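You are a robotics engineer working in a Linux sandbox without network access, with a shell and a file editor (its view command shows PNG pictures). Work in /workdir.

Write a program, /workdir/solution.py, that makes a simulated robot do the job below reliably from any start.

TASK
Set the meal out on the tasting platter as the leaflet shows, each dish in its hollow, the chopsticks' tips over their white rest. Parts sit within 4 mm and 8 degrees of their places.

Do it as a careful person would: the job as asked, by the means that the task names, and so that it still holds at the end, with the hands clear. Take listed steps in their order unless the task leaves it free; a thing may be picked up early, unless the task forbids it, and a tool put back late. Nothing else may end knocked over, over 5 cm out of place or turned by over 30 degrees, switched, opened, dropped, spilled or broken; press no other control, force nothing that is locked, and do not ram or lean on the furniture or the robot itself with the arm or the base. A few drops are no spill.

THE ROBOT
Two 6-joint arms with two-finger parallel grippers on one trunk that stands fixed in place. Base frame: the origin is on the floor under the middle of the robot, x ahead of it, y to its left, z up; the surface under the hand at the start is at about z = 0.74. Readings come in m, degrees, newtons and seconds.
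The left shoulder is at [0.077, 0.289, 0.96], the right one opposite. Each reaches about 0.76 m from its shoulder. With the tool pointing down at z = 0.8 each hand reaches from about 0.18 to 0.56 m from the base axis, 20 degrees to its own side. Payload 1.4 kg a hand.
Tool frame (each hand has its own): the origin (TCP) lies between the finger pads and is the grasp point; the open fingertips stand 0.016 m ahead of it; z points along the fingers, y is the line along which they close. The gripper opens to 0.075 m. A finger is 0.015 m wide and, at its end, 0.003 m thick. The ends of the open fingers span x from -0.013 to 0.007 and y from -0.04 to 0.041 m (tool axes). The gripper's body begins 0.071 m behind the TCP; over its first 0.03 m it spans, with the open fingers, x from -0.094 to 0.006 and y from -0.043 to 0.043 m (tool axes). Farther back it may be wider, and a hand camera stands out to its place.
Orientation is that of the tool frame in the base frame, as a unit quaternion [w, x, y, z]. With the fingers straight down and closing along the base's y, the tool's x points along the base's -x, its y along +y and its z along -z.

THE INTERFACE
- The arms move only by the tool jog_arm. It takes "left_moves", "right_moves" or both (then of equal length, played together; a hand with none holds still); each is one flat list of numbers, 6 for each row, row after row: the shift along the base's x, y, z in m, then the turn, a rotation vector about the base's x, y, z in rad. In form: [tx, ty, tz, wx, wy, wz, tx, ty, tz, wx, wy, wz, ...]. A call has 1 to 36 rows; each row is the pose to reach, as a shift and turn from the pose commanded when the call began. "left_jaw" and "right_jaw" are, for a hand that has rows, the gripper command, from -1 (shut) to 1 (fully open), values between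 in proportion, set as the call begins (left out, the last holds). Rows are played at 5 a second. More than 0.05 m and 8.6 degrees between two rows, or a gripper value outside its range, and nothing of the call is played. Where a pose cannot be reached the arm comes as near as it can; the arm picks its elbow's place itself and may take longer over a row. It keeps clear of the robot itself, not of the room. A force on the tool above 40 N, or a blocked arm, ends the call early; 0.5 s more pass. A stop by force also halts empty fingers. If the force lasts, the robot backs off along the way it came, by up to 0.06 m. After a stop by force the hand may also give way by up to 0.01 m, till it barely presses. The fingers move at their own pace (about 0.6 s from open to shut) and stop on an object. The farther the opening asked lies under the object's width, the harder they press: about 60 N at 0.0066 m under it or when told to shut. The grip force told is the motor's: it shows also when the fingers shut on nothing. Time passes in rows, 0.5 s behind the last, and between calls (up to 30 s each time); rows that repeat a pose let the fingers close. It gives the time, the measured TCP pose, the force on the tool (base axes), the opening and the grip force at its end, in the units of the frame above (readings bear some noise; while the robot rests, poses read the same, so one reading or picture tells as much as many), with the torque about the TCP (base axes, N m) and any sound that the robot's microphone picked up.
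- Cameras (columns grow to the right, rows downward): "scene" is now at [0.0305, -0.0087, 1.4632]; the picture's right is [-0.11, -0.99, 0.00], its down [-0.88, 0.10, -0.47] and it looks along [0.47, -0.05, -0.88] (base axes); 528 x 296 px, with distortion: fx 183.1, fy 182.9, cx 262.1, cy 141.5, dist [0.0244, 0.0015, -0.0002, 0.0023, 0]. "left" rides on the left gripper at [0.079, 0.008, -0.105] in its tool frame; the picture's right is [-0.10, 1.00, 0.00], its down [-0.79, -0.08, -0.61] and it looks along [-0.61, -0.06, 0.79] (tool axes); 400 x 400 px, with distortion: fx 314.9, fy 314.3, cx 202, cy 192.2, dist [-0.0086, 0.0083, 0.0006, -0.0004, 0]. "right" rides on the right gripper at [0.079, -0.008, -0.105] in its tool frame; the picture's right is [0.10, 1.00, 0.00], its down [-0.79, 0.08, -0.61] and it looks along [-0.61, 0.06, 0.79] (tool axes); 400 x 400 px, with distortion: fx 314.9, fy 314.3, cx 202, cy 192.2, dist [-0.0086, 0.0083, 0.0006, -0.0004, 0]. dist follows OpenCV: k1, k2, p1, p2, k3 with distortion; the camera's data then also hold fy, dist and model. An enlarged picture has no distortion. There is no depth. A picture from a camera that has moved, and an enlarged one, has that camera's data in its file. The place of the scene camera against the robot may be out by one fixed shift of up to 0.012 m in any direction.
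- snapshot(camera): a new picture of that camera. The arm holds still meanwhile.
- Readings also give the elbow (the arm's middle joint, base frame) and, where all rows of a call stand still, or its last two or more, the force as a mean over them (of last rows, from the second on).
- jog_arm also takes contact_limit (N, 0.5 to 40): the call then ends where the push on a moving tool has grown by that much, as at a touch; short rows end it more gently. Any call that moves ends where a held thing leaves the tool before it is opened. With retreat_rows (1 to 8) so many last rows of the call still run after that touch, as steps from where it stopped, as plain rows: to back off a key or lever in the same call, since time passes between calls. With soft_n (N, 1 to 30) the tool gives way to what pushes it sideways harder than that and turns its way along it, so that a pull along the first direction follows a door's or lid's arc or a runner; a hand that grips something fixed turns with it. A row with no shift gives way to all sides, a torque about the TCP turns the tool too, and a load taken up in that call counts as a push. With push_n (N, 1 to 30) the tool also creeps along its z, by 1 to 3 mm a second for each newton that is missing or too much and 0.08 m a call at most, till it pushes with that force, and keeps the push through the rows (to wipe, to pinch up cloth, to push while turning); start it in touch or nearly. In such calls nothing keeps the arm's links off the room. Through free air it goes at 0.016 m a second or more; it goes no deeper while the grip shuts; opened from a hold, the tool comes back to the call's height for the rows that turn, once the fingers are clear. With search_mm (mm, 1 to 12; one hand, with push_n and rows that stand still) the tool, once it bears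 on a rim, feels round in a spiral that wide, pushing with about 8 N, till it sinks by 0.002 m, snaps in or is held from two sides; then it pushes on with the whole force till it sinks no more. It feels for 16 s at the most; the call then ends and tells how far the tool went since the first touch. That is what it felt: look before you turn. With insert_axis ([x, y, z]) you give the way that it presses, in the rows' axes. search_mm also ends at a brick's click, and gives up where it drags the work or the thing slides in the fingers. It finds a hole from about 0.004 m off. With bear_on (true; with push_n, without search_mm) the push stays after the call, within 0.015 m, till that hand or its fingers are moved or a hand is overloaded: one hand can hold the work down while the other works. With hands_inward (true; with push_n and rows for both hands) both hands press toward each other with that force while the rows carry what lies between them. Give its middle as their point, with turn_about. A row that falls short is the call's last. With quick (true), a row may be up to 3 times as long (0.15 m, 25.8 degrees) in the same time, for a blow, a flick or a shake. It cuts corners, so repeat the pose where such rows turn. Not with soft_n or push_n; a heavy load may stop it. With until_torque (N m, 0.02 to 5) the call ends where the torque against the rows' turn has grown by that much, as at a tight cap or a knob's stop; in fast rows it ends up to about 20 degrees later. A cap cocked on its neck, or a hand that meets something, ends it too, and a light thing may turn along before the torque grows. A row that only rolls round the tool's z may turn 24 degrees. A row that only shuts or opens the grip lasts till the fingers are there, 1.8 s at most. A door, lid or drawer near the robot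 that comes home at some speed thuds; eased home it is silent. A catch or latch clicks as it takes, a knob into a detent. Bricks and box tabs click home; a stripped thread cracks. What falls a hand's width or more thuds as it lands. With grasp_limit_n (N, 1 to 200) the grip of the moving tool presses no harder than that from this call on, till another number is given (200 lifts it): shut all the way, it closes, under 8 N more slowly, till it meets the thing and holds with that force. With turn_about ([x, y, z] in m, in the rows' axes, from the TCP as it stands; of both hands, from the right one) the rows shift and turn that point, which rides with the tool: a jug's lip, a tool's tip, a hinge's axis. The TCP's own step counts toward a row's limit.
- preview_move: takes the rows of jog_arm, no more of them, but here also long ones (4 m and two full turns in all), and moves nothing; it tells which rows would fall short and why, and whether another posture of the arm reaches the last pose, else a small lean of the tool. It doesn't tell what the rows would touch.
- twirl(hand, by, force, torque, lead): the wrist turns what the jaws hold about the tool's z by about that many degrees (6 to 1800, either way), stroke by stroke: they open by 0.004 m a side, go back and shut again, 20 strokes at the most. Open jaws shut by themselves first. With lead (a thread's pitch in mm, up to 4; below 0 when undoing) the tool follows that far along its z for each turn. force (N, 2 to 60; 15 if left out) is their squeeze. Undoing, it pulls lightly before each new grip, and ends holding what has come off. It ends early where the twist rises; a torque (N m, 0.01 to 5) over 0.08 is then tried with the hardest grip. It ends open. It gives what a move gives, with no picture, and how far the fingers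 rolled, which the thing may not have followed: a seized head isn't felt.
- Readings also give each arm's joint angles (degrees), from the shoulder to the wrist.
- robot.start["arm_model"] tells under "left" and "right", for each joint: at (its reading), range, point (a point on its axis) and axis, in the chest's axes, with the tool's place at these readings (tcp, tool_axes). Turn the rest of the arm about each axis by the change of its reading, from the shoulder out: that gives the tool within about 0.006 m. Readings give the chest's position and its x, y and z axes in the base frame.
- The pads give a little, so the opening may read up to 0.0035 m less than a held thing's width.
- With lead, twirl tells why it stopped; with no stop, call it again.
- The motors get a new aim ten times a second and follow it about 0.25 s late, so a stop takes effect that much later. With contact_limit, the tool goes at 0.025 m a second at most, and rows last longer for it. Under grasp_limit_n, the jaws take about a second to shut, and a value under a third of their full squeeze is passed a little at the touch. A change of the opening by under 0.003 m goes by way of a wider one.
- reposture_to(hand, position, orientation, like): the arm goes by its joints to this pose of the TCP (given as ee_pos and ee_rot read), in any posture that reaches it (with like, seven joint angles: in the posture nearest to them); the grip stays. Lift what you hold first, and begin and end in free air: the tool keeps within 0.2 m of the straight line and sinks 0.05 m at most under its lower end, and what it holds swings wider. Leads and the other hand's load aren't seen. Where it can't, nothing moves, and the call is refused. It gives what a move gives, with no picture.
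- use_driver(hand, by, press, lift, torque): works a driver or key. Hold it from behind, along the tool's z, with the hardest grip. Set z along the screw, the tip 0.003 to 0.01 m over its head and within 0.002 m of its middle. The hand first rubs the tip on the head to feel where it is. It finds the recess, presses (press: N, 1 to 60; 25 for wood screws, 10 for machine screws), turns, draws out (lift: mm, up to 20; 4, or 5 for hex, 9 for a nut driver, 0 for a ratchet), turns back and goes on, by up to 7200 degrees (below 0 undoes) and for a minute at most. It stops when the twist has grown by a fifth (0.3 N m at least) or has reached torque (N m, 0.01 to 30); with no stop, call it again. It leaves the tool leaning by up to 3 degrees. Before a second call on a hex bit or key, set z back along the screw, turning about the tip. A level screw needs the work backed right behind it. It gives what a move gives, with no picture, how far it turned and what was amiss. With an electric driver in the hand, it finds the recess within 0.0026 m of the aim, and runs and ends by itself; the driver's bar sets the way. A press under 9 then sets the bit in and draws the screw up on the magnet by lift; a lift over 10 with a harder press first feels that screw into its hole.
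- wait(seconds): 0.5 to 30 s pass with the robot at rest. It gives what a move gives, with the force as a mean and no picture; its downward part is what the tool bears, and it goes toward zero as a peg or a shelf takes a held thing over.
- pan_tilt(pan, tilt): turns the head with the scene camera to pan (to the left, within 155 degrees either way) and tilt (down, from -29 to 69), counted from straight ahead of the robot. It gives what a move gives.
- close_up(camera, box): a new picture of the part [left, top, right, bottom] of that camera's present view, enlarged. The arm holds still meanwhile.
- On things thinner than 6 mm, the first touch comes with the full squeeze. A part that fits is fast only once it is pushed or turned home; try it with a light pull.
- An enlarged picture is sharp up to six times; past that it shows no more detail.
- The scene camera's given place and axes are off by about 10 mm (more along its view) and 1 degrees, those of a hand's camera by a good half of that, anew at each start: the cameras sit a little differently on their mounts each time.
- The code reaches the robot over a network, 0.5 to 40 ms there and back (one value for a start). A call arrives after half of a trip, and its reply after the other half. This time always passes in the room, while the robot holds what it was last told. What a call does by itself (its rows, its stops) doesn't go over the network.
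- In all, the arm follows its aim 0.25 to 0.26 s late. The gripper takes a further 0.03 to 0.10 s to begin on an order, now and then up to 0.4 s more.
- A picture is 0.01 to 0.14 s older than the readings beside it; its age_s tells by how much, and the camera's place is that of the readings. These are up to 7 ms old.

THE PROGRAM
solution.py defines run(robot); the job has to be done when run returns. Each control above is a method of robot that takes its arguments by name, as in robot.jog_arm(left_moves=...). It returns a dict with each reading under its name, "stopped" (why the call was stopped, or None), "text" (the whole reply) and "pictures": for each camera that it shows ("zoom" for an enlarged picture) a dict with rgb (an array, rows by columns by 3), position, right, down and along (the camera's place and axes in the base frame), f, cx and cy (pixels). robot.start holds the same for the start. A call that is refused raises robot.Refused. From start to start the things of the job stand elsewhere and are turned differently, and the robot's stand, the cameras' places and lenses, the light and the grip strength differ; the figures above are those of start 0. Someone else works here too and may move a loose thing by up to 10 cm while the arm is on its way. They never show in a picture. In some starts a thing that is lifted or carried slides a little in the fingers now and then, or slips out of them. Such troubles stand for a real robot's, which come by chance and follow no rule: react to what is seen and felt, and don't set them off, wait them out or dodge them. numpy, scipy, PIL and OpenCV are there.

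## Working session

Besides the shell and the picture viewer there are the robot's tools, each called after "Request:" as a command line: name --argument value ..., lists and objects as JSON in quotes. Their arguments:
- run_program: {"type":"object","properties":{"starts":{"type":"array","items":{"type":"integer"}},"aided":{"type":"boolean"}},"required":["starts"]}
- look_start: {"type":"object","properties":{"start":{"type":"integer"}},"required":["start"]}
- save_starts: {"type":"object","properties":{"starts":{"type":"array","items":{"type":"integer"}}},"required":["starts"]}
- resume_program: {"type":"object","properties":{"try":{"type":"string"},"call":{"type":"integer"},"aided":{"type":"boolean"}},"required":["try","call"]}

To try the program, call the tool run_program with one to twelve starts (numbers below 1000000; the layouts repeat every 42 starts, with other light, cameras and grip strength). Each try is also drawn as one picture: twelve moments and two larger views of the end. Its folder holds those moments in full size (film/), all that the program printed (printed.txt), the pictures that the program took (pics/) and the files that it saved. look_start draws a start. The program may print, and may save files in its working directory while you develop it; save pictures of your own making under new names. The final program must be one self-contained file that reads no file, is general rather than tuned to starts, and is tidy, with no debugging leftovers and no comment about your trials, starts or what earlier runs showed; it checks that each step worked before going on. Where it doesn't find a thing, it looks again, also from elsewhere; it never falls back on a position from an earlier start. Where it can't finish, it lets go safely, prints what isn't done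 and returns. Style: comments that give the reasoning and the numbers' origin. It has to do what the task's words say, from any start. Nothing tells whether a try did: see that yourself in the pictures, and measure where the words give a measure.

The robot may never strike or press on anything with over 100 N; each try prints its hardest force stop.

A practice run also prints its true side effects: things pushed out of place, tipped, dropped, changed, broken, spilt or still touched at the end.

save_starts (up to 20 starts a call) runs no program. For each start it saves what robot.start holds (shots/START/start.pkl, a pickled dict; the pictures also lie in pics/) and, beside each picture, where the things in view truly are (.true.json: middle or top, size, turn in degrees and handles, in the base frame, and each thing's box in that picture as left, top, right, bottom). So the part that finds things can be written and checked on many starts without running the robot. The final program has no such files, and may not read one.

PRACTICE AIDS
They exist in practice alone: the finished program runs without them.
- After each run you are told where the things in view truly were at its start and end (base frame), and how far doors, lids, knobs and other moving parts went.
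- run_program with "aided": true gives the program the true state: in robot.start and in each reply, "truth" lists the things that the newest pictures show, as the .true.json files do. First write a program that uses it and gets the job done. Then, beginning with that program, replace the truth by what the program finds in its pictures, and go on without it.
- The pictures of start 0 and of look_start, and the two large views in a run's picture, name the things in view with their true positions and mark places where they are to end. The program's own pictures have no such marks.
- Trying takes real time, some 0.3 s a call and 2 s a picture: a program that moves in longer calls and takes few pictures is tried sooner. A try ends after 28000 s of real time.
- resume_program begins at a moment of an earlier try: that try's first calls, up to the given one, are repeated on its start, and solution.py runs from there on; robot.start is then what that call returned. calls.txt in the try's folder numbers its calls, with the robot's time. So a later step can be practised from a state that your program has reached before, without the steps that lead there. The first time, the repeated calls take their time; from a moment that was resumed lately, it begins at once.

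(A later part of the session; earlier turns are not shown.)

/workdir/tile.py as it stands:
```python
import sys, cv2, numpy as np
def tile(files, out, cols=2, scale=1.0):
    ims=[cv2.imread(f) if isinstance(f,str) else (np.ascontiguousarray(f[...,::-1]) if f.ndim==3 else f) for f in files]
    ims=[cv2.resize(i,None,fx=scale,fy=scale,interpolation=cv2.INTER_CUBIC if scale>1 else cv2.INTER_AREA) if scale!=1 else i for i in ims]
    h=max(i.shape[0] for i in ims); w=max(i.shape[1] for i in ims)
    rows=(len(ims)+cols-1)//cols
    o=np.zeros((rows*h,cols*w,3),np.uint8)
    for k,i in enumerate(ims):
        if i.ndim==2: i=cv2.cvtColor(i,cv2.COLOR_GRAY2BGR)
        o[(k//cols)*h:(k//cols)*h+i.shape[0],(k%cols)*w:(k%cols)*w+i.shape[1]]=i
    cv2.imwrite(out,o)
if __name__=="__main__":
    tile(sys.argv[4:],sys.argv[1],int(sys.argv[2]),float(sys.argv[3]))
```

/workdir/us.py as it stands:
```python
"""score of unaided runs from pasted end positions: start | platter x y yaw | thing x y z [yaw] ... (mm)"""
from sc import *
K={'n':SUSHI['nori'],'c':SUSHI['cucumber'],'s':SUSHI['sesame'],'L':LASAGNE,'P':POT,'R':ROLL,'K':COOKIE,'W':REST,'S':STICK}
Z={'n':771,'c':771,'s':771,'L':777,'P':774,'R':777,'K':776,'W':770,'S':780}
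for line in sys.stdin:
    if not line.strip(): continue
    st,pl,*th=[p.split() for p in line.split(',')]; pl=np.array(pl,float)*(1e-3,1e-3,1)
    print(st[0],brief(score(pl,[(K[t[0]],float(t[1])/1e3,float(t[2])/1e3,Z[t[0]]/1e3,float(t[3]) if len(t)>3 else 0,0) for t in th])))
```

Request:
run_program --starts '[158,159,160,161,162,163,164,165,166,167,168,169]'

```text
start 158: the program ran to its end; ended at 817 s after 550 calls; force stops 0; side effects: none; picture: runs/052_start158/film.png
truly, at the start (base frame, m): tasting platter middle [0.487, -0.095, 0.76], turned -92.0 degrees; nori sushi piece middle [0.29, 0.321, 0.752], turned 161.0 degrees; cucumber sushi piece middle [0.477, 0.341, 0.752], turned -171.0 degrees; sesame sushi piece middle [0.303, 0.221, 0.752], turned 95.0 degrees; sesame sushi piece middle [0.367, 0.338, 0.752], turned 49.0 degrees; nori sushi piece middle [0.509, 0.177, 0.756], turned -23.0 degrees; cucumber sushi piece middle [0.64, 0.222, 0.752], turned -101.0 degrees; lasagne square middle [0.268, -0.46, 0.758], turned -58.0 degrees; peanut sauce pot middle [0.452, -0.567, 0.756], turned -7.0 degrees; mint summer roll middle [0.431, -0.348, 0.762], turned 162.0 degrees; small cookie sandwich middle [0.399, -0.429, 0.761], turned 99.0 degrees; chopstick rest middle [0.312, -0.278, 0.751], turned 176.0 degrees; red chopstick middle [0.238, -0.083, 0.761], turned -86.0 degrees; red chopstick middle [0.262, -0.082, 0.761], turned -86.0 degrees; chopstick holder middle [0.251, -0.098, 0.751], turned -86.0 degrees; sushi tray middle [0.45, 0.21, 0.745], turned -90.0 degrees
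truly, at the end (base frame, m): tasting platter middle [0.487, -0.095, 0.76], turned -92.0 degrees; nori sushi piece middle [0.469, 0.039, 0.771], turned -152.0 degrees; cucumber sushi piece middle [0.469, -0.014, 0.771], turned -97.0 degrees; sesame sushi piece middle [0.466, -0.121, 0.771], turned 63.0 degrees; sesame sushi piece middle [0.467, -0.068, 0.771], turned 3.0 degrees; nori sushi piece middle [0.464, -0.176, 0.771], turned -55.0 degrees; cucumber sushi piece middle [0.461, -0.23, 0.771], turned -103.0 degrees; lasagne square middle [0.558, 0.029, 0.777], turned -92.0 degrees; peanut sauce pot middle [0.554, -0.048, 0.774], turned 51.0 degrees; mint summer roll middle [0.551, -0.132, 0.777], turned 88.0 degrees; small cookie sandwich middle [0.551, -0.231, 0.776], turned 67.0 degrees; chopstick rest middle [0.402, -0.053, 0.77], turned -91.0 degrees; red chopstick middle [0.39, -0.094, 0.78], turned -91.0 degrees; red chopstick middle [0.413, -0.096, 0.78], turned -92.0 degrees; takeaway tray middle [0.458, -0.41, 0.745], turned -90.0 degrees; sushi tray middle [0.45, 0.21, 0.745], turned -90.0 degrees
The meal is set out.

start 159: the program ran to its end; ended at 753 s after 480 calls; force stops 0; side effects: none; picture: runs/052_start159/film.png
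truly, at the start (base frame, m): tasting platter middle [0.524, -0.1, 0.76], turned -94.0 degrees; nori sushi piece middle [0.705, 0.156, 0.752], turned 168.0 degrees; cucumber sushi piece middle [0.323, 0.093, 0.752], turned 53.0 degrees; sesame sushi piece middle [0.687, 0.247, 0.752], turned 95.0 degrees; sesame sushi piece middle [0.45, 0.375, 0.752], turned -118.0 degrees; nori sushi piece middle [0.427, 0.264, 0.756], turned 179.0 degrees; cucumber sushi piece middle [0.436, 0.184, 0.756], turned 162.0 degrees; lasagne square middle [0.513, -0.468, 0.762], turned 137.0 degrees; peanut sauce pot middle [0.718, -0.439, 0.756], turned -156.0 degrees; mint summer roll middle [0.473, -0.37, 0.762], turned -11.0 degrees; small cookie sandwich middle [0.421, -0.484, 0.761], turned 156.0 degrees; chopstick rest middle [0.322, -0.489, 0.751], turned -178.0 degrees; red chopstick middle [0.31, -0.057, 0.761], turned -91.0 degrees; red chopstick middle [0.334, -0.057, 0.761], turned -91.0 degrees; takeaway tray middle [0.5, -0.425, 0.745], turned -90.0 degrees; sushi tray middle [0.5, 0.21, 0.745], turned -90.0 degrees
truly, at the end (base frame, m): tasting platter middle [0.524, -0.1, 0.76], turned -94.0 degrees; nori sushi piece middle [0.496, -0.181, 0.771], turned 134.0 degrees; cucumber sushi piece middle [0.492, -0.233, 0.771], turned -102.0 degrees; sesame sushi piece middle [0.5, -0.126, 0.771], turned 46.0 degrees; sesame sushi piece middle [0.504, -0.071, 0.771], turned 177.0 degrees; nori sushi piece middle [0.512, 0.036, 0.771], turned -140.0 degrees; cucumber sushi piece middle [0.509, -0.019, 0.771], turned 113.0 degrees; lasagne square middle [0.598, 0.018, 0.777], turned 175.0 degrees; peanut sauce pot middle [0.593, -0.057, 0.774], turned -115.0 degrees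; mint summer roll middle [0.586, -0.141, 0.777], turned -94.0 degrees; small cookie sandwich middle [0.578, -0.238, 0.776], turned -148.0 degrees; chopstick rest middle [0.441, -0.054, 0.77], turned -94.0 degrees; red chopstick middle [0.449, -0.096, 0.78], turned -94.0 degrees; red chopstick middle [0.426, -0.094, 0.78], turned -94.0 degrees
The meal is set out.

start 160: the program ran to its end; ended at 793 s after 527 calls; force stops 0; side effects: none; picture: runs/052_start160/film.png
truly, at the start (base frame, m): tasting platter middle [0.52, -0.092, 0.76], turned -94.0 degrees; nori sushi piece middle [0.533, 0.177, 0.756], turned -42.0 degrees; cucumber sushi piece middle [0.695, 0.196, 0.752], turned -61.0 degrees; sesame sushi piece middle [0.629, 0.356, 0.752], turned -3.0 degrees; sesame sushi piece middle [0.53, 0.267, 0.756], turned 144.0 degrees; nori sushi piece middle [0.327, 0.216, 0.752], turned 45.0 degrees; cucumber sushi piece middle [0.458, 0.246, 0.756], turned 74.0 degrees; lasagne square middle [0.458, -0.48, 0.762], turned 15.0 degrees; mint summer roll middle [0.57, -0.447, 0.762], turned -61.0 degrees; small cookie sandwich middle [0.33, -0.436, 0.757], turned 162.0 degrees; chopstick rest middle [0.351, -0.268, 0.751], turned 10.0 degrees; red chopstick middle [0.309, -0.022, 0.761], turned -104.0 degrees; red chopstick middle [0.333, -0.028, 0.761], turned -104.0 degrees; chopstick holder middle [0.318, -0.039, 0.751], turned -104.0 degrees; sushi tray middle [0.5, 0.21, 0.745], turned -90.0 degrees
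truly, at the end (base frame, m): tasting platter middle [0.52, -0.092, 0.76], turned -94.0 degrees; nori sushi piece middle [0.495, -0.171, 0.771], turned -75.0 degrees; cucumber sushi piece middle [0.49, -0.226, 0.771], turned -66.0 degrees; sesame sushi piece middle [0.501, -0.064, 0.771], turned -66.0 degrees; sesame sushi piece middle [0.497, -0.118, 0.771], turned 171.0 degrees; nori sushi piece middle [0.506, 0.044, 0.771], turned 131.0 degrees; cucumber sushi piece middle [0.504, -0.011, 0.771], turned 55.0 degrees; lasagne square middle [0.592, 0.029, 0.777], turned 86.0 degrees; peanut sauce pot middle [0.588, -0.049, 0.774], turned 160.0 degrees; mint summer roll middle [0.584, -0.132, 0.777], turned 87.0 degrees; small cookie sandwich middle [0.577, -0.229, 0.776], turned -157.0 degrees; chopstick rest middle [0.436, -0.047, 0.77], turned 86.0 degrees; red chopstick middle [0.447, -0.09, 0.78], turned -94.0 degrees; red chopstick middle [0.422, -0.09, 0.78], turned -94.0 degrees; takeaway tray middle [0.5, -0.425, 0.745], turned -90.0 degrees
The meal is set out.

start 161: the program ran to its end; ended at 749 s after 479 calls; force stops 0; side effects: none; picture: runs/052_start161/film.png
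truly, at the start (base frame, m): tasting platter middle [0.429, -0.048, 0.76], turned -94.0 degrees; nori sushi piece middle [0.234, 0.256, 0.752], turned -85.0 degrees; cucumber sushi piece middle [0.351, 0.393, 0.752], turned 143.0 degrees; sesame sushi piece middle [0.567, 0.339, 0.752], turned 167.0 degrees; sesame sushi piece middle [0.375, 0.202, 0.756], turned -93.0 degrees; nori sushi piece middle [0.496, 0.376, 0.752], turned 24.0 degrees; cucumber sushi piece middle [0.566, 0.23, 0.752], turned -96.0 degrees; lasagne square middle [0.411, -0.544, 0.758], turned 42.0 degrees; peanut sauce pot middle [0.646, -0.342, 0.756], turned 105.0 degrees; mint summer roll middle [0.454, -0.318, 0.762], turned -104.0 degrees; small cookie sandwich middle [0.369, -0.362, 0.761], turned -179.0 degrees; chopstick rest middle [0.248, -0.159, 0.751], turned 167.0 degrees; red chopstick middle [0.214, 0.007, 0.761], turned -92.0 degrees; red chopstick middle [0.238, 0.006, 0.761], turned -92.0 degrees; sushi tray middle [0.37, 0.248, 0.745], turned -91.0 degrees; chopstick holder middle [0.225, -0.009, 0.751], turned -92.0 degrees
truly, at the end (base frame, m): tasting platter middle [0.429, -0.048, 0.76], turned -94.0 degrees; nori sushi piece middle [0.402, -0.128, 0.771], turned -150.0 degrees; cucumber sushi piece middle [0.414, 0.033, 0.771], turned 79.0 degrees; sesame sushi piece middle [0.406, -0.074, 0.771], turned 103.0 degrees; sesame sushi piece middle [0.409, -0.019, 0.771], turned -113.0 degrees; nori sushi piece middle [0.416, 0.089, 0.771], turned -26.0 degrees; cucumber sushi piece middle [0.398, -0.183, 0.771], turned -160.0 degrees; lasagne square middle [0.505, 0.071, 0.777], turned 85.0 degrees; peanut sauce pot middle [0.499, -0.004, 0.774], turned 147.0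 degrees; mint summer roll middle [0.494, -0.088, 0.777], turned -93.0 degrees; small cookie sandwich middle [0.484, -0.187, 0.776], turned -154.0 degrees; chopstick rest middle [0.346, -0.002, 0.77], turned 85.0 degrees; red chopstick middle [0.331, -0.04, 0.78], turned -94.0 degrees; red chopstick middle [0.356, -0.042, 0.78], turned -94.0 degrees; sushi tray middle [0.37, 0.248, 0.745], turned -91.0 degrees; takeaway tray middle [0.387, -0.363, 0.745], turned -93.0 degrees
Looking again: the sesame sushi is not where it was
The meal is set out.

start 162: the program ran to its end; ended at 672 s after 438 calls; force stops 0; side effects: none; picture: runs/052_start162/film.png
truly, at the start (base frame, m): tasting platter middle [0.478, -0.041, 0.76], turned -81.0 degrees; nori sushi piece middle [0.395, 0.303, 0.756], turned 92.0 degrees; cucumber sushi piece middle [0.598, 0.346, 0.752], turned -165.0 degrees; sesame sushi piece middle [0.268, 0.239, 0.752], turned -33.0 degrees; sesame sushi piece middle [0.344, 0.418, 0.752], turned -113.0 degrees; nori sushi piece middle [0.481, 0.29, 0.756], turned -7.0 degrees; cucumber sushi piece middle [0.522, 0.224, 0.756], turned 145.0 degrees; lasagne square middle [0.63, -0.517, 0.758], turned 91.0 degrees; peanut sauce pot middle [0.415, -0.412, 0.76], turned -160.0 degrees; small cookie sandwich middle [0.391, -0.318, 0.761], turned -93.0 degrees; chopstick rest middle [0.267, -0.225, 0.751], turned -97.0 degrees; red chopstick middle [0.248, -0.034, 0.761], turned -81.0 degrees; red chopstick middle [0.271, -0.03, 0.761], turned -81.0 degrees; chopstick holder middle [0.262, -0.047, 0.751], turned -81.0 degrees; takeaway tray middle [0.454, -0.367, 0.745], turned -93.0 degrees; sushi tray middle [0.45,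 0.26, 0.745], turned -90.0 degrees
truly, at the end (base frame, m): tasting platter middle [0.478, -0.041, 0.76], turned -81.0 degrees; nori sushi piece middle [0.47, -0.123, 0.771], turned -4.0 degrees; cucumber sushi piece middle [0.48, -0.179, 0.771], turned 144.0 degrees; sesame sushi piece middle [0.462, -0.071, 0.771], turned 6.0 degrees; sesame sushi piece middle [0.452, -0.017, 0.771], turned -180.0 degrees; nori sushi piece middle [0.434, 0.089, 0.771], turned -28.0 degrees; cucumber sushi piece middle [0.444, 0.035, 0.771], turned 108.0 degrees; lasagne square middle [0.525, 0.093, 0.777], turned 98.0 degrees; peanut sauce pot middle [0.535, 0.017, 0.774], turned -91.0 degrees; mint summer roll middle [0.55, -0.067, 0.777], turned -80.0 degrees; small cookie sandwich middle [0.564, -0.161, 0.776], turned 7.0 degrees; chopstick rest middle [0.387, -0.015, 0.77], turned -81.0 degrees; red chopstick middle [0.405, -0.053, 0.78], turned -81.0 degrees; red chopstick middle [0.382, -0.056, 0.78], turned -81.0 degrees; sushi tray middle [0.45, 0.26, 0.745], turned -90.0 degrees; takeaway tray middle [0.454, -0.367, 0.745], turned -93.0 degrees
The meal is set out.

start 163: the program ran to its end; ended at 822 s after 538 calls; force stops 0; side effects: none; picture: runs/052_start163/film.png
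truly, at the start (base frame, m): tasting platter middle [0.497, -0.096, 0.76], turned -90.0 degrees; nori sushi piece middle [0.5, 0.23, 0.756], turned 19.0 degrees; cucumber sushi piece middle [0.31, 0.319, 0.752], turned 65.0 degrees; sesame sushi piece middle [0.437, 0.153, 0.756], turned -146.0 degrees; sesame sushi piece middle [0.689, 0.155, 0.752], turned 177.0 degrees; cucumber sushi piece middle [0.59, 0.345, 0.752], turned -42.0 degrees; lasagne square middle [0.658, -0.486, 0.758], turned -176.0 degrees; peanut sauce pot middle [0.321, -0.339, 0.756], turned -57.0 degrees; mint summer roll middle [0.493, -0.358, 0.762], turned -169.0 degrees; small cookie sandwich middle [0.519, -0.585, 0.757], turned -4.0 degrees; chopstick rest middle [0.343, -0.447, 0.751], turned 57.0 degrees; red chopstick middle [0.29, 0.026, 0.761], turned -87.0 degrees; red chopstick middle [0.314, 0.028, 0.761], turned -87.0 degrees; chopstick holder middle [0.302, 0.012, 0.751], turned -87.0 degrees; sushi tray middle [0.5, 0.21, 0.745], turned -90.0 degrees; takeaway tray middle [0.5, -0.425, 0.745], turned -90.0 degrees
truly, at the end (base frame, m): tasting platter middle [0.497, -0.096, 0.76], turned -90.0 degrees; nori sushi piece middle [0.476, 0.039, 0.771], turned -71.0 degrees; cucumber sushi piece middle [0.476, -0.016, 0.771], turned -85.0 degrees; sesame sushi piece middle [0.474, -0.069, 0.771], turned -101.0 degrees; sesame sushi piece middle [0.476, -0.124, 0.771], turned 133.0 degrees; nori sushi piece middle [0.475, -0.177, 0.771], turned 45.0 degrees; cucumber sushi piece middle [0.476, -0.231, 0.771], turned -127.0 degrees; lasagne square middle [0.561, 0.029, 0.777], turned -178.0 degrees; peanut sauce pot middle [0.561, -0.049, 0.774], turned 1.0 degrees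; mint summer roll middle [0.563, -0.132, 0.777], turned 90.0 degrees; small cookie sandwich middle [0.564, -0.229, 0.776], turned 46.0 degrees; chopstick rest middle [0.411, -0.056, 0.77], turned 90.0 degrees; red chopstick middle [0.423, -0.095, 0.78], turned -90.0 degrees; red chopstick middle [0.399, -0.096, 0.78], turned -90.0 degrees; takeaway tray middle [0.5, -0.425, 0.745], turned -90.0 degrees
Looking again: the lasagne is not where it was
The meal is set out.

start 164: the program ran to its end; ended at 805 s after 520 calls; force stops 0; side effects: none; picture: runs/052_start164/film.png
truly, at the start (base frame, m): tasting platter middle [0.473, -0.048, 0.76], turned -93.0 degrees; nori sushi piece middle [0.29, 0.244, 0.752], turned -124.0 degrees; cucumber sushi piece middle [0.497, 0.401, 0.752], turned 100.0 degrees; sesame sushi piece middle [0.417, 0.403, 0.752], turned 174.0 degrees; sesame sushi piece middle [0.492, 0.285, 0.756], turned -61.0 degrees; nori sushi piece middle [0.644, 0.285, 0.752], turned 68.0 degrees; cucumber sushi piece middle [0.616, 0.2, 0.752], turned 172.0 degrees; lasagne square middle [0.4, -0.516, 0.758], turned -18.0 degrees; peanut sauce pot middle [0.648, -0.39, 0.756], turned 26.0 degrees; mint summer roll middle [0.504, -0.395, 0.762], turned -89.0 degrees; small cookie sandwich middle [0.397, -0.382, 0.761], turned 149.0 degrees; chopstick rest middle [0.287, -0.44, 0.751], turned 30.0 degrees; red chopstick middle [0.271, -0.029, 0.761], turned -88.0 degrees; red chopstick middle [0.295, -0.028, 0.761], turned -88.0 degrees; sushi tray middle [0.45, 0.26, 0.745], turned -90.0 degrees; takeaway tray middle [0.47, -0.37, 0.745], turned -89.0 degrees
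truly, at the end (base frame, m): tasting platter middle [0.473, -0.048, 0.76], turned -93.0 degrees; nori sushi piece middle [0.457, 0.088, 0.771], turned -142.0 degrees; cucumber sushi piece middle [0.455, 0.034, 0.771], turned -7.0 degrees; sesame sushi piece middle [0.453, -0.02, 0.771], turned 111.0 degrees; sesame sushi piece middle [0.451, -0.073, 0.771], turned -106.0 degrees; nori sushi piece middle [0.448, -0.129, 0.771], turned 21.0 degrees; cucumber sushi piece middle [0.447, -0.182, 0.771], turned 124.0 degrees; lasagne square middle [0.545, 0.074, 0.777], turned 86.0 degrees; peanut sauce pot middle [0.541, -0.003, 0.774], turned 62.0 degrees; mint summer roll middle [0.538, -0.087, 0.777], turned -93.0 degrees; small cookie sandwich middle [0.533, -0.184, 0.776], turned 176.0 degrees; chopstick rest middle [0.389, -0.004, 0.77], turned 87.0 degrees; red chopstick middle [0.4, -0.044, 0.78], turned -93.0 degrees; red chopstick middle [0.376, -0.044, 0.78], turned -93.0 degrees; sushi tray middle [0.45, 0.26, 0.745], turned -90.0 degrees; takeaway tray middle [0.47, -0.37, 0.745], turned -89.0 degrees
The meal is set out.

start 165: the program ran to its end; ended at 667 s after 424 calls; force stops 0; side effects: none; picture: runs/052_start165/film.png
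truly, at the start (base frame, m): tasting platter middle [0.475, -0.049, 0.76], turned -86.0 degrees; nori sushi piece middle [0.345, 0.386, 0.752], turned -176.0 degrees; cucumber sushi piece middle [0.266, 0.176, 0.752], turned 83.0 degrees; sesame sushi piece middle [0.255, 0.293, 0.752], turned -97.0 degrees; sesame sushi piece middle [0.384, 0.253, 0.756], turned 175.0 degrees; nori sushi piece middle [0.677, 0.247, 0.752], turned -39.0 degrees; cucumber sushi piece middle [0.559, 0.398, 0.752], turned -120.0 degrees; lasagne square middle [0.419, -0.366, 0.762], turned 88.0 degrees; peanut sauce pot middle [0.413, -0.517, 0.756], turned -105.0 degrees; mint summer roll middle [0.599, -0.34, 0.758], turned -101.0 degrees; small cookie sandwich middle [0.501, -0.303, 0.761], turned 33.0 degrees; chopstick rest middle [0.253, -0.158, 0.751], turned -22.0 degrees; red chopstick middle [0.262, 0.02, 0.761], turned -99.0 degrees; red chopstick middle [0.286, 0.017, 0.761], turned -99.0 degrees; takeaway tray middle [0.435, -0.367, 0.745], turned -90.0 degrees; chopstick holder middle [0.272, 0.004, 0.751], turned -99.0 degrees
truly, at the end (base frame, m): tasting platter middle [0.475, -0.049, 0.76], turned -86.0 degrees; nori sushi piece middle [0.445, 0.085, 0.771], turned 112.0 degrees; cucumber sushi piece middle [0.448, 0.03, 0.771], turned 11.0 degrees; sesame sushi piece middle [0.456, -0.077, 0.771], turned -64.0 degrees; sesame sushi piece middle [0.452, -0.023, 0.771], turned 148.0 degrees; nori sushi piece middle [0.46, -0.132, 0.771], turned -81.0 degrees; cucumber sushi piece middle [0.462, -0.186, 0.771], turned 168.0 degrees; lasagne square middle [0.531, 0.08, 0.777], turned 93.0 degrees; peanut sauce pot middle [0.539, 0.004, 0.774], turned -42.0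 degrees; mint summer roll middle [0.544, -0.08, 0.777], turned -86.0 degrees; small cookie sandwich middle [0.548, -0.177, 0.776], turned -11.0 degrees; chopstick rest middle [0.387, -0.015, 0.77], turned -86.0 degrees; red chopstick middle [0.402, -0.052, 0.78], turned -87.0 degrees; red chopstick middle [0.378, -0.055, 0.78], turned -86.0 degrees; sushi tray middle [0.45, 0.26, 0.745], turned -90.0 degrees; takeaway tray middle [0.435, -0.367, 0.745], turned -90.0 degrees
The meal is set out.

start 166: the program ran to its end; ended at 732 s after 486 calls; force stops 0; side effects: none; picture: runs/052_start166/film.png
truly, at the start (base frame, m): tasting platter middle [0.481, -0.013, 0.76], turned -90.0 degrees; nori sushi piece middle [0.47, 0.26, 0.756], turned -112.0 degrees; cucumber sushi piece middle [0.369, 0.447, 0.752], turned -174.0 degrees; sesame sushi piece middle [0.619, 0.233, 0.752], turned -168.0 degrees; sesame sushi piece middle [0.636, 0.418, 0.752], turned 141.0 degrees; nori sushi piece middle [0.55, 0.452, 0.752], turned 113.0 degrees; cucumber sushi piece middle [0.43, 0.329, 0.756], turned 135.0 degrees; lasagne square middle [0.706, -0.252, 0.758], turned 177.0 degrees; peanut sauce pot middle [0.46, -0.471, 0.756], turned 80.0 degrees; mint summer roll middle [0.434, -0.34, 0.762], turned 162.0 degrees; small cookie sandwich middle [0.272, -0.398, 0.757], turned 25.0 degrees; chopstick rest middle [0.265, -0.18, 0.751], turned -161.0 degrees; red chopstick middle [0.289, 0.032, 0.761], turned -94.0 degrees; red chopstick middle [0.313, 0.031, 0.761], turned -94.0 degrees; chopstick holder middle [0.3, 0.016, 0.751], turned -94.0 degrees; takeaway tray middle [0.45, -0.325, 0.745], turned -90.0 degrees
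truly, at the end (base frame, m): tasting platter middle [0.481, -0.013, 0.76], turned -90.0 degrees; nori sushi piece middle [0.459, 0.121, 0.771], turned -127.0 degrees; cucumber sushi piece middle [0.46, 0.068, 0.771], turned 108.0 degrees; sesame sushi piece middle [0.459, -0.041, 0.771], turned 147.0 degrees; sesame sushi piece middle [0.46, 0.014, 0.771], turned 65.0 degrees; nori sushi piece middle [0.46, -0.094, 0.771], turned 37.0 degrees; cucumber sushi piece middle [0.46, -0.149, 0.771], turned 62.0 degrees; lasagne square middle [0.548, 0.112, 0.777], turned -1.0 degrees; peanut sauce pot middle [0.547, 0.037, 0.774], turned 140.0 degrees; mint summer roll middle [0.547, -0.049, 0.777], turned 89.0 degrees; small cookie sandwich middle [0.547, -0.146, 0.776], turned -35.0 degrees; chopstick rest middle [0.395, 0.027, 0.77], turned -90.0 degrees; red chopstick middle [0.408, -0.013, 0.78], turned -90.0 degrees; red chopstick middle [0.384, -0.014, 0.78], turned -90.0 degrees; sushi tray middle [0.417, 0.294, 0.745], turned -93.0 degrees; takeaway tray middle [0.45, -0.325, 0.745], turned -90.0 degrees
Looking again: the nori sushi is not where it was
The meal is set out.

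start 167: the program ran to its end; ended at 804 s after 524 calls; force stops 0; side effects: none; picture: runs/052_start167/film.png
truly, at the start (base frame, m): tasting platter middle [0.415, 0.048, 0.76], turned -89.0 degrees; nori sushi piece middle [0.466, 0.306, 0.756], turned 122.0 degrees; cucumber sushi piece middle [0.22, 0.345, 0.752], turned -31.0 degrees; sesame sushi piece middle [0.687, 0.386, 0.752], turned -38.0 degrees; sesame sushi piece middle [0.462, 0.404, 0.756], turned 132.0 degrees; nori sushi piece middle [0.563, 0.371, 0.752], turned -157.0 degrees; cucumber sushi piece middle [0.226, 0.495, 0.752], turned -50.0 degrees; lasagne square middle [0.46, -0.306, 0.762], turned -36.0 degrees; peanut sauce pot middle [0.248, -0.396, 0.756], turned -61.0 degrees; mint summer roll middle [0.594, -0.238, 0.758], turned -123.0 degrees; small cookie sandwich middle [0.349, -0.305, 0.761], turned -29.0 degrees; chopstick rest middle [0.221, -0.218, 0.751], turned 171.0 degrees; red chopstick middle [0.227, 0.076, 0.761], turned -93.0 degrees; red chopstick middle [0.251, 0.075, 0.761], turned -93.0 degrees; sushi tray middle [0.4, 0.36, 0.745], turned -90.0 degrees; takeaway tray middle [0.4, -0.275, 0.745], turned -90.0 degrees
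truly, at the end (base frame, m): tasting platter middle [0.415, 0.048, 0.76], turned -89.0 degrees; nori sushi piece middle [0.39, 0.184, 0.771], turned -178.0 degrees; cucumber sushi piece middle [0.395, -0.087, 0.771], turned 75.0 degrees; sesame sushi piece middle [0.395, 0.021, 0.771], turned -79.0 degrees; sesame sushi piece middle [0.393, 0.075, 0.771], turned 43.0 degrees; nori sushi piece middle [0.395, -0.033, 0.771], turned 145.0 degrees; cucumber sushi piece middle [0.391, 0.129, 0.771], turned -170.0 degrees; lasagne square middle [0.478, 0.174, 0.777], turned 89.0 degrees; peanut sauce pot middle [0.48, 0.098, 0.774], turned 75.0 degrees; mint summer roll middle [0.482, 0.013, 0.777], turned -88.0 degrees; small cookie sandwich middle [0.483, -0.084, 0.776], turned 2.0 degrees; chopstick rest middle [0.329, 0.088, 0.77], turned -89.0 degrees; red chopstick middle [0.317, 0.048, 0.78], turned -89.0 degrees; red chopstick middle [0.342, 0.048, 0.78], turned -89.0 degrees; sushi tray middle [0.4, 0.36, 0.745], turned -90.0 degrees; takeaway tray middle [0.4, -0.275, 0.745], turned -90.0 degrees
Looking again: the fingers do not get down beside the summer roll
The meal is set out.

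start 168: the program ran to its end; ended at 775 s after 502 calls; force stops 0; side effects: none; picture: runs/052_start168/film.png
truly, at the start (base frame, m): tasting platter middle [0.504, -0.111, 0.76], turned -92.0 degrees; nori sushi piece middle [0.606, 0.345, 0.752], turned -150.0 degrees; cucumber sushi piece middle [0.338, 0.206, 0.752], turned -47.0 degrees; sesame sushi piece middle [0.511, 0.247, 0.756], turned -150.0 degrees; sesame sushi piece middle [0.487, 0.157, 0.756], turned 106.0 degrees; nori sushi piece middle [0.524, 0.349, 0.752], turned -137.0 degrees; cucumber sushi piece middle [0.342, 0.309, 0.752], turned 32.0 degrees; lasagne square middle [0.505, -0.495, 0.762], turned -120.0 degrees; peanut sauce pot middle [0.665, -0.467, 0.756], turned 123.0 degrees; mint summer roll middle [0.493, -0.408, 0.762], turned 9.0 degrees; small cookie sandwich middle [0.389, -0.479, 0.761], turned 122.0 degrees; chopstick rest middle [0.289, -0.26, 0.751], turned 171.0 degrees; red chopstick middle [0.298, -0.024, 0.761], turned -83.0 degrees; red chopstick middle [0.322, -0.02, 0.761], turned -83.0 degrees; takeaway tray middle [0.453, -0.46, 0.745], turned -81.0 degrees; sushi tray middle [0.5, 0.21, 0.745], turned -90.0 degrees
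truly, at the end (base frame, m): tasting platter middle [0.504, -0.111, 0.76], turned -92.0 degrees; nori sushi piece middle [0.48, -0.191, 0.771], turned 162.0 degrees; cucumber sushi piece middle [0.486, -0.029, 0.771], turned -80.0 degrees; sesame sushi piece middle [0.483, -0.084, 0.771], turned 133.0 degrees; sesame sushi piece middle [0.482, -0.136, 0.771], turned 119.0 degrees; nori sushi piece middle [0.487, 0.025, 0.771], turned 72.0 degrees; cucumber sushi piece middle [0.476, -0.246, 0.771], turned 17.0 degrees; lasagne square middle [0.575, 0.012, 0.777], turned -93.0 degrees; peanut sauce pot middle [0.572, -0.064, 0.774], turned 167.0 degrees; mint summer roll middle [0.568, -0.15, 0.777], turned -92.0 degrees; small cookie sandwich middle [0.566, -0.246, 0.776], turned 149.0 degrees; chopstick rest middle [0.419, -0.068, 0.77], turned 88.0 degrees; red chopstick middle [0.43, -0.108, 0.78], turned -92.0 degrees; red chopstick middle [0.407, -0.107, 0.78], turned -92.0 degrees; takeaway tray middle [0.453, -0.46, 0.745], turned -81.0 degrees
Looking again: the right arm was stopped: stopped in row 6 (right hand): the held thing left the tool; the commanded pose is now the measured one
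The meal is set out.

start 169: the program ran to its end; ended at 655 s after 443 calls; force stops 0; side effects: none; picture: runs/052_start169/film.png
truly, at the start (base frame, m): tasting platter middle [0.471, 0.057, 0.76], turned -85.0 degrees; cucumber sushi piece middle [0.464, 0.412, 0.756], turned 31.0 degrees; sesame sushi piece middle [0.275, 0.283, 0.752], turned -40.0 degrees; nori sushi piece middle [0.316, 0.478, 0.752], turned 35.0 degrees; cucumber sushi piece middle [0.25, 0.377, 0.752], turned -102.0 degrees; lasagne square middle [0.449, -0.216, 0.762], turned 104.0 degrees; peanut sauce pot middle [0.359, -0.331, 0.76], turned -66.0 degrees; mint summer roll middle [0.636, -0.23, 0.758], turned -160.0 degrees; chopstick rest middle [0.24, -0.062, 0.751], turned -170.0 degrees; red chopstick middle [0.277, 0.062, 0.761], turned -90.0 degrees; red chopstick middle [0.301, 0.062, 0.761], turned -90.0 degrees; chopstick holder middle [0.289, 0.047, 0.751], turned -90.0 degrees; takeaway tray middle [0.447, -0.265, 0.745], turned -91.0 degrees; sushi tray middle [0.45, 0.36, 0.745], turned -90.0 degrees
truly, at the end (base frame, m): tasting platter middle [0.471, 0.057, 0.76], turned -85.0 degrees; nori sushi piece middle [0.437, 0.19, 0.771], turned -50.0 degrees; cucumber sushi piece middle [0.442, 0.136, 0.771], turned -84.0 degrees; sesame sushi piece middle [0.452, 0.028, 0.771], turned -6.0 degrees; sesame sushi piece middle [0.447, 0.083, 0.771], turned -34.0 degrees; nori sushi piece middle [0.456, -0.026, 0.771], turned -65.0 degrees; cucumber sushi piece middle [0.461, -0.081, 0.771], turned 129.0 degrees; lasagne square middle [0.528, 0.186, 0.777], turned -176.0 degrees; peanut sauce pot middle [0.534, 0.109, 0.774], turned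 -61.0 degrees; mint summer roll middle [0.542, 0.027, 0.777], turned -86.0 degrees; small cookie sandwich middle [0.548, -0.07, 0.776], turned 32.0 degrees; chopstick rest middle [0.382, 0.09, 0.77], turned 95.0 degrees; red chopstick middle [0.398, 0.049, 0.78], turned -85.0 degrees; red chopstick middle [0.373, 0.049, 0.78], turned -86.0 degrees; sushi tray middle [0.45, 0.36, 0.745], turned -90.0 degrees
The meal is set out.
```

```bash
cd /workdir && cat sc.py && python3 us.py <<'E'
158,487 -95 -92,n 469 39,c 469 -14,s 466 -121,s 467 -68,n 464 -176,c 461 -230,L 558 29 -92,P 554 -48,R 551 -132 88,K 551 -231,W 402 -53 -91,S 390 -94 -91,S 413 -96 -92
159,524 -100 -94,n 496 -181,c 492 -233,s 500 -126,s 504 -71,n 512 36,c 509 -19,L 598 18 175,P 593 -57,R 586 -141 -94,K 578 -238,W 441 -54 -94,S 449 -96 -94,S 426 -94 -94
160,520 -92 -94,n 495 -171,c 490 -226,s 501 -64,s 497 -118,n 506 44,c 504 -11,L 592 29 86,P 588 -49,R 584 -132 87,K 577 -229,W 436 -47 86,S 447 -90 -94,S 422 -90 -94
161,429 -48 -94,n 402 -128,c 414 33,s 406 -74,s 409 -19,n 416 89,c 398 -183,L 505 71 85,P 499 -4,R 494 -88 -93,K 484 -187,W 346 -2 85,S 331 -40 -94,S 356 -42 -94
162,478 -41 -81,n 470 -123,c 480 -179,s 462 -71,s 452 -17,n 434 89,c 444 35,L 525 93 98,P 535 17,R 550 -67 -80,K 564 -161,W 387 -15 -81,S 405 -53 -81,S 382 -56 -81
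163,497 -96 -90,n 476 39,c 476 -16,s 474 -69,s 476 -124,n 475 -177,c 476 -231,L 561 29 -178,P 561 -49,R 563 -132 90,K 564 -229,W 411 -56 90,S 423 -95 -90,S 399 -96 -90
164,473 -48 -93,n 457 88,c 455 34,s 453 -20,s 451 -73,n 448 -129,c 447 -182,L 545 74 86,P 541 -3,R 538 -87 -93,K 533 -184,W 389 -4 87,S 400 -44 -93,S 376 -44 -93
165,475 -49 -86,n 445 85,c 448 30,s 456 -77,s 452 -23,n 460 -132,c 462 -186,L 531 80 93,P 539 4,R 544 -80 -86,K 548 -177,W 387 -15 -86,S 402 -52 -87,S 378 -55 -86
166,481 -13 -90,n 459 121,c 460 68,s 459 -41,s 460 14,n 460 -94,c 460 -149,L 548 112 -1,P 547 37,R 547 -49 89,K 547 -146,W 395 27 -90,S 408 -13 -90,S 384 -14 -90
167,415 48 -89,n 390 184,c 395 -87,s 395 21,s 393 75,n 395 -33,c 391 129,L 478 174 89,P 480 98,R 482 13 -88,K 483 -84,W 329 88 -89,S 317 48 -89,S 342 48 -89
168,504 -111 -92,n 480 -191,c 486 -29,s 483 -84,s 482 -136,n 487 25,c 476 -246,L 575 12 -93,P 572 -64,R 568 -150 -92,K 566 -246,W 419 -68 88,S 430 -108 -92,S 407 -107 -92
169,471 57 -85,n 437 190,c 442 136,s 452 28,s 447 83,n 456 -26,c 461 -81,L 528 186 -176,P 534 109,R 542 27 -86,K 548 -70,W 382 90 95,S 398 49 -85,S 373 49 -86
E
python3 tile.py my/t1.png 4 0.6 $(for d in runs/052*; do ls $d/pics/*zoom*.png | tail -7 | head -1; done)
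```

```text
"""summary of aided runs: python3 sc.py 018"""
from lib import *
import re
def score(pl,things):
    """pl=(x,y,yaw); things=[(kind,x,y,z,yaw,tilt)]"""
    P=upright(pl[0],pl[1],TABLE,pl[2]*DEG); best=None
    for dy in np.arange(-.5,.51,.1):
        Q=P@turn('z',dy*DEG); out=[]
        for k,place in PLACES:
            g=(Q@place@k.middle)[:3]; c=[t for t in things if t[0] is k]
            if not c: out.append((k.name,99,0,0)); continue
            t=min(c,key=lambda t:np.linalg.norm(t[1:4]-g)); a=0 if k.round else abs(wrap(t[4]*DEG-yaw_of(Q),2*np.pi/len(k.turns)))/DEG
            out.append((k.name,np.linalg.norm(t[1:4]-g)*1e3,a,0 if k is STICK and t[5]>30 else t[5]))
        e=sum(min(o[1],4)**2 for o in out)
        if best is None or e<best[0]: best=e,out
    return best[1]
def brief(out):
    w=sorted(out,key=lambda o:-o[1]); ok=all(o[1]<=4 and o[2]<=8 and o[3]<=8 for o in out)
    return ('OK  ' if ok else 'FAIL')+' '+' '.join('%s %.1f'%(o[0][:5],o[1]) for o in w[:3])+' turn %.0f tilt %.0f'%(max(o[2] for o in out),max(o[3] for o in out))
if __name__=='__main__':
  for d in sorted(glob.glob(f'runs/{sys.argv[1]}*'),key=lambda d:int(d.split('start')[1])):
    L=open(d+'/log.txt').read(); D=pickle.load(open(d+'/data.pkl','rb')); T=[x for x in D if x['tag']=='pano'][-1]['truth']; s=''
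    if T:
        pl=[t for t in T if t['name']=='tasting platter'][0]
        s=brief(score((*pl['centre'][:2],pl['yaw']),[(kind_of(t),*t['centre'],t['yaw'],t['tilt']) for t in T if kind_of(t)]))
    print(d[5:],s,'| moves',L.count(' --- '),'relay',L.count('RELAY'),'round',L.count(' round'),'astray',L.count('astray'))
    for l in L.split('\n'):
        m=re.search(r'seen \[(.*?)\].*true \[(.*?)\] tilt (\d+)',l)
        if m:
            a,b=(np.array(x.split(),float) for x in m.groups()[:2])
            if np.linalg.norm(b)<15 and (np.linalg.norm(b)>2.8 or np.linalg.norm(a-b)>2.2 or int(m[3])>3): print('     ',name,l[:90])
        if ' --- ' in l: name=l.split()[2]
        if '!!' in l and 'set out' not in l or 'MISSING' in l or 'Traceback' in l or 'Error' in l or l.startswith('CALL'): print('     ',l[:130])
158 OK   chops 3.0 lasag 2.2 cooki 2.2 turn 1 tilt 0
159 OK   chops 2.3 nori  2.2 cooki 2.0 turn 1 tilt 0
160 FAIL chops 4.0 chops 2.5 lasag 1.7 turn 1 tilt 0
161 OK   cucum 2.5 cooki 2.1 summe 2.0 turn 1 tilt 0
162 OK   cucum 2.5 lasag 2.1 summe 1.5 turn 1 tilt 0
163 OK   sauce 2.1 lasag 1.6 nori  1.4 turn 2 tilt 0
164 OK   cucum 1.7 nori  1.4 sesam 1.4 turn 1 tilt 0
165 OK   chops 1.9 nori  1.7 sauce 1.7 turn 1 tilt 0
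166 OK   sauce 2.2 cucum 1.6 lasag 1.3 turn 1 tilt 0
167 OK   nori  2.3 chops 1.6 white 1.6 turn 2 tilt 0
168 OK   cucum 2.0 sauce 1.8 sesam 1.4 turn 1 tilt 0
169 OK   summe 2.3 cucum 2.2 chops 1.9 turn 1 tilt 0
```

View /workdir/my/t1.png

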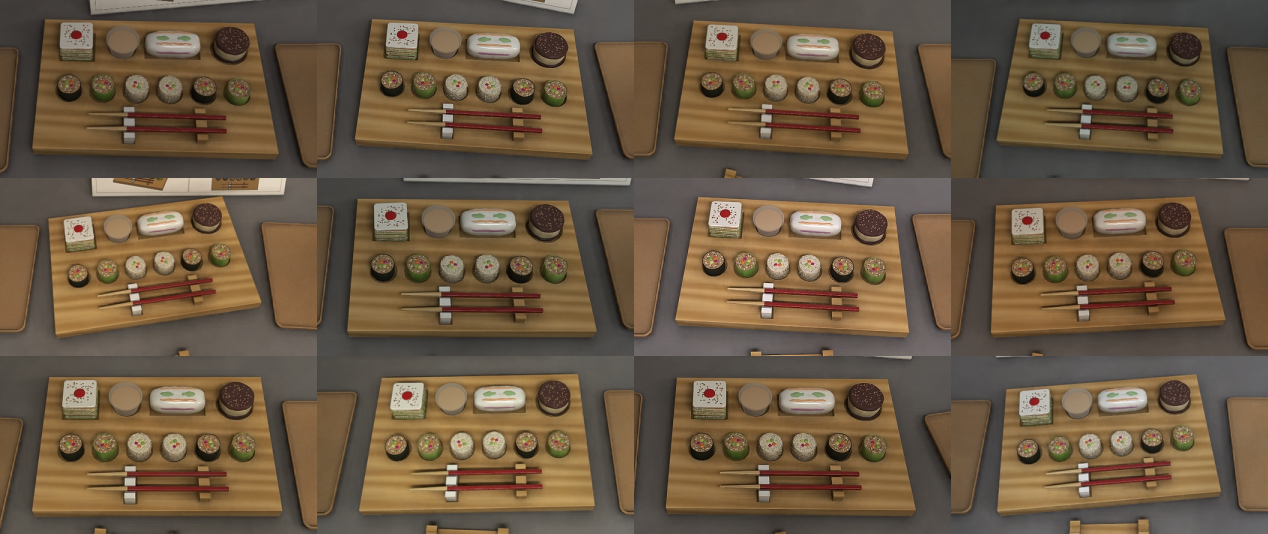

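```bash
cd /workdir && sed -n '/^class Eyes/,$p' src/60_eyes.py | sed -n 1,125p; sed -n 45,80p src/30_platter.py; ls runs/052_start160/pics | tail -16 | head -4; cat $(ls runs/052_start160/pics/*zoom*.json | tail -7 | head -1)
```

```text
class Eyes:
    """Takes pictures, gives them their true poses, and feeds the calibration."""

    def __init__(self, robot, calibration, arms):
        self.robot, self.cal, self.arms = robot, calibration, arms
        self.gains = {name: np.ones(3) for name in ("scene", *SIDE)}
        self.head = None                  # the scene camera's pose and lens as they are read
        self.head_aims = cycle(HEAD_AIMS)

    def camera(self, name, x=None):
        if name == "scene":
            return self.head.pose @ twist(self.cal.part("scene", x))
        arm = self.arms[name]
        return self.cal.tool(name, arm.q, arm.slack, x) @ self.cal.mount(name, x)

    def aim_head(self):
        """Each call turns the head to another view of the table, with a somewhat different error."""
        pan, tilt = next(self.head_aims)
        self.robot.pan_tilt(pan=pan, tilt=tilt)
        self.cal.loosen("scene", [2 * MM] * 3 + [0.3 * DEG] * 3)
        data = self.robot.snapshot(camera="scene")["pictures"]["scene"]
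        pose = shift(*data["position"])
        pose[:3, :3] = Rotation.from_matrix(np.c_[data["right"], data["down"], data["along"]]).as_matrix()
        self.head = Picture(data, pose, np.ones(3))
        self.balance_on_table(self.head)

    def white_balance(self, name, picture, spots, colour, rank):
        """The spot with this rank in warmth (0 to 1), and all that are like it, have that colour."""
        pixels = picture.project(spots)
        pixels = pixels[picture.inside(pixels)]
        pixels = pixels[sample(picture.hidden, pixels[None], cv2.INTER_NEAREST)[0] == 0]
        seen = sample(picture.raw, pixels[None])[0]
        seen = seen / (seen.mean(1, keepdims=True) + 1)
        warmth = (seen[:, 0] - seen[:, 2]) / 3
        gains = colour / np.median(seen[np.abs(warmth - np.quantile(warmth, rank)) < 0.03], 0)
        self.gains[name] = gains / gains.mean()
        picture.balance(self.gains[name])

    def balance_on_table(self, picture):
        """Platter and trays cover up to half of the table; its grey is the coolest colour there."""
        spots = np.array([(x, y, TABLE) for x in np.arange(0.26, 0.8, 0.015) for y in np.arange(-0.52, 0.52, 0.015)])
        self.white_balance("scene", picture, spots, np.ones(3), 0.25)

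    def balance_on_wood(self, picture):
        spots = np.array([*product(np.arange(-0.15, 0.16, 0.01), np.arange(-0.1, 0.11, 0.01), [PLATTER_TOP])])
        self.white_balance(picture.name, picture, apply(self.cal.platter(), spots), WOOD, 0.5)

    def take(self, name, box=None):
        if box is None:
            data = self.robot.snapshot(camera=name)["pictures"][name]
        else:
            data = self.robot.close_up(camera=name, box=[int(v) for v in box])["pictures"]["zoom"]
        picture = Picture(data, self.camera(name), self.gains[name])
        picture.name = name
        if name != "scene":
            for body in self.arms[name].fingers():
                picture.hide(apply(self.arms[name].pose, body))
        return picture

    def zoom(self, points):
        """A close-up from the scene camera that holds all these points."""
        self.head.pose, read = self.camera("scene"), self.head.pose
        pixels = self.head.project(points)
        self.head.pose = read
        low, high = np.floor(pixels.min(0)), np.ceil(pixels.max(0))
        return self.take("scene", [*np.clip(low, 0, self.head.size - 12), *np.clip(high, 12, self.head.size)])

    def panorama(self):
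        """The whole table, sharper than one picture shows it: six close-ups pieced together, each
        brought to the overview's exposure."""
        overview, focal = self.take("scene"), 620.0
        corners = apply(inv(overview.pose), np.array([(x, y, TABLE) for x in (0.16, 0.95) for y in (-0.72, 0.72)]))
        corners = focal * corners[:, :2] / corners[:, 2:]
        low, high = corners.min(0), corners.max(0)
        rays = np.stack(np.broadcast_arrays(*np.meshgrid(*map(np.arange, low, high)), focal), -1) / focal
        points = apply(overview.pose, rays)
        coarse = sample(overview.raw, overview.project(points))
        rgb = coarse.copy()
        for xs in ((0.42, 0.8), (0.17, 0.47)):
            for ys in ((0.62, 0.1), (-0.1, -0.66), (0.27, -0.27)):
                part = self.zoom(np.array([(x, y, z) for x in xs for y in ys for z in (TABLE, TABLE + 0.04)]))
                pixels = part.project(points)
                inside = part.inside(pixels, 2)
                fine = sample(part.raw, pixels)[inside]
                rgb[inside] = fine * np.median(coarse[inside] / (fine + 1))
        picture = Picture({"rgb": rgb, "f": focal, "cx": -low[0], "cy": -low[1]}, overview.pose, self.gains["scene"])
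        picture.name = "scene"
        return picture

    def fit_platter(self, picture, things=(), hunt=False):
        """Fit the platter where the things (their corners) don't hide it, and learn from that."""
        def seen(x):
            return inv(self.camera(picture.name, x)) @ self.cal.platter(x)
        pose, hidden = picture.pose @ seen(self.cal.x), picture.hidden.copy()
        for corners in (apply(pose, WOODEN_REST), *things):
            picture.hide(corners)
        doubt, starts = self.cal.doubt(seen), [pose]
        if hunt:
            rough = Fit(PLATTER_OUTLINE, [picture], pose, doubt, reaches=(40, 20, 10, 5))
            starts += [search(PLATTER, picture, pose, doubt), rough.pose,
                       search(PLATTER, picture, rough.pose, 4 * rough.covariance)]
        fit = max((Fit(PLATTER, [picture], pose, doubt, start=start) for start in starts), key=lambda f: f.share)
        fit.good = (fit.hits[fit.kind == Platter.HOLLOW].sum() >= 12 and fit.share > 0.6
                    or fit.hits.sum() >= (100 if hunt else 25) and fit.share > 0.75)
        if fit.good:
            self.cal.learn_pose(seen, inv(picture.pose) @ fit.pose, fit.covariance)
        picture.pose, picture.hidden = self.camera(picture.name), hidden
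        return fit

    def platter_close_up(self, pose):
        return self.zoom(apply(pose, box_corners(0.21, 0.15, 0, PLATTER_TOP + 0.02)))

    def find_platter(self):
        """The largest patch of wood in the overview; its hollows tell which way round it lies."""
        overview = self.take("scene")
        warmth = sample(overview.colour, overview.project(PLAN + (0, 0, PLATTER_TOP)))[..., 1]
        pose = best_match(np.clip((warmth - 0.07) / 0.12, 0, 1), np.arange(-180, 0, 3) * DEG, patch(*PLATTER_HALF))
        picture = self.platter_close_up(pose)
        doubt = spread(15 * MM, 15 * MM, 15 * MM, 1.5 * DEG, 1.5 * DEG, 3 * DEG)
        pose = Fit(PLATTER_OUTLINE, [picture], pose, doubt, reaches=(25, 15, 8, 4)).pose
        fit = max((Fit(PLATTER, [picture], way, doubt) for way in (pose, pose @ turn("z", np.pi))),
                  key=lambda f: f.share)
        self.cal.put_platter(fit.pose, 0.03)
        return picture

    OUTLINE, HOLLOW = 0, 1

    def __init__(self, hollows):
        parts = [contour(PLATTER_HALF, 6 * MM)] + [contour(h[2:], 4 * MM) for h in hollows]
        middles = [(0, 0, 0)] + [(*h[:2], 0) for h in hollows]
        self.points = np.concatenate([p + middle for (p, _), middle in zip(parts, middles)])
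        self.normals = np.concatenate([n for _, n in parts])
        self.kind = (np.arange(len(self.points)) >= len(parts[0][0])).astype(int)

    def edges(self, eye):
        # Where the eye sees a wall, the line is at the wall's foot; else it is at the rim.
        toward = ((eye - self.points) * self.normals).sum(1) > 0
        hollow = self.kind == self.HOLLOW
        points = self.points + self.normals * (0.3 * MM * (hollow & toward))[:, None]
        foot = np.where(hollow, HOLLOW_FLOOR + 0.5 * MM, 1.5 * MM)
        points[:, 2] = np.where(toward == hollow, PLATTER_TOP - 0.5 * MM, foot)
        return points, np.cross([0, 0, 1], self.normals), self.normals, self.kind

    def score(self, profiles, kind):
        light, warmth = profiles[..., 0], profiles[..., 1]
        wood_within, wood_beyond = beside(warmth, -5) > 0.11, beside(warmth, 5) > 0.11
        valley = (beside(light, -3) + beside(light, 3) - 2 * beside(light, 0)) / 0.03
        ending = -rise(profiles, 1) / 0.04
        return wood_within * np.where(kind[:, None] == self.HOLLOW, valley * wood_beyond, ending)


PLATTER, PLATTER_OUTLINE = Platter(HOLLOWS.values()), Platter([])
WOODEN_REST = box_corners(0.008, 0.026, PLATTER_TOP, WOODEN_REST_TOP) + (WOODEN_REST_X, REST_ROW, 0)


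561_zoom.json
561_zoom.png
562_scene.json
562_scene.png
{"position": [0.0416, -0.0002, 1.4733], "right": [-0.0023, -1.0, 0.0], "down": [-0.8197, 0.0019, -0.5727], "along": [0.5727, -0.0013, -0.8197], "f": 846.2, "cx": 184.9, "cy": 116.0, "age_s": 0.074}
```

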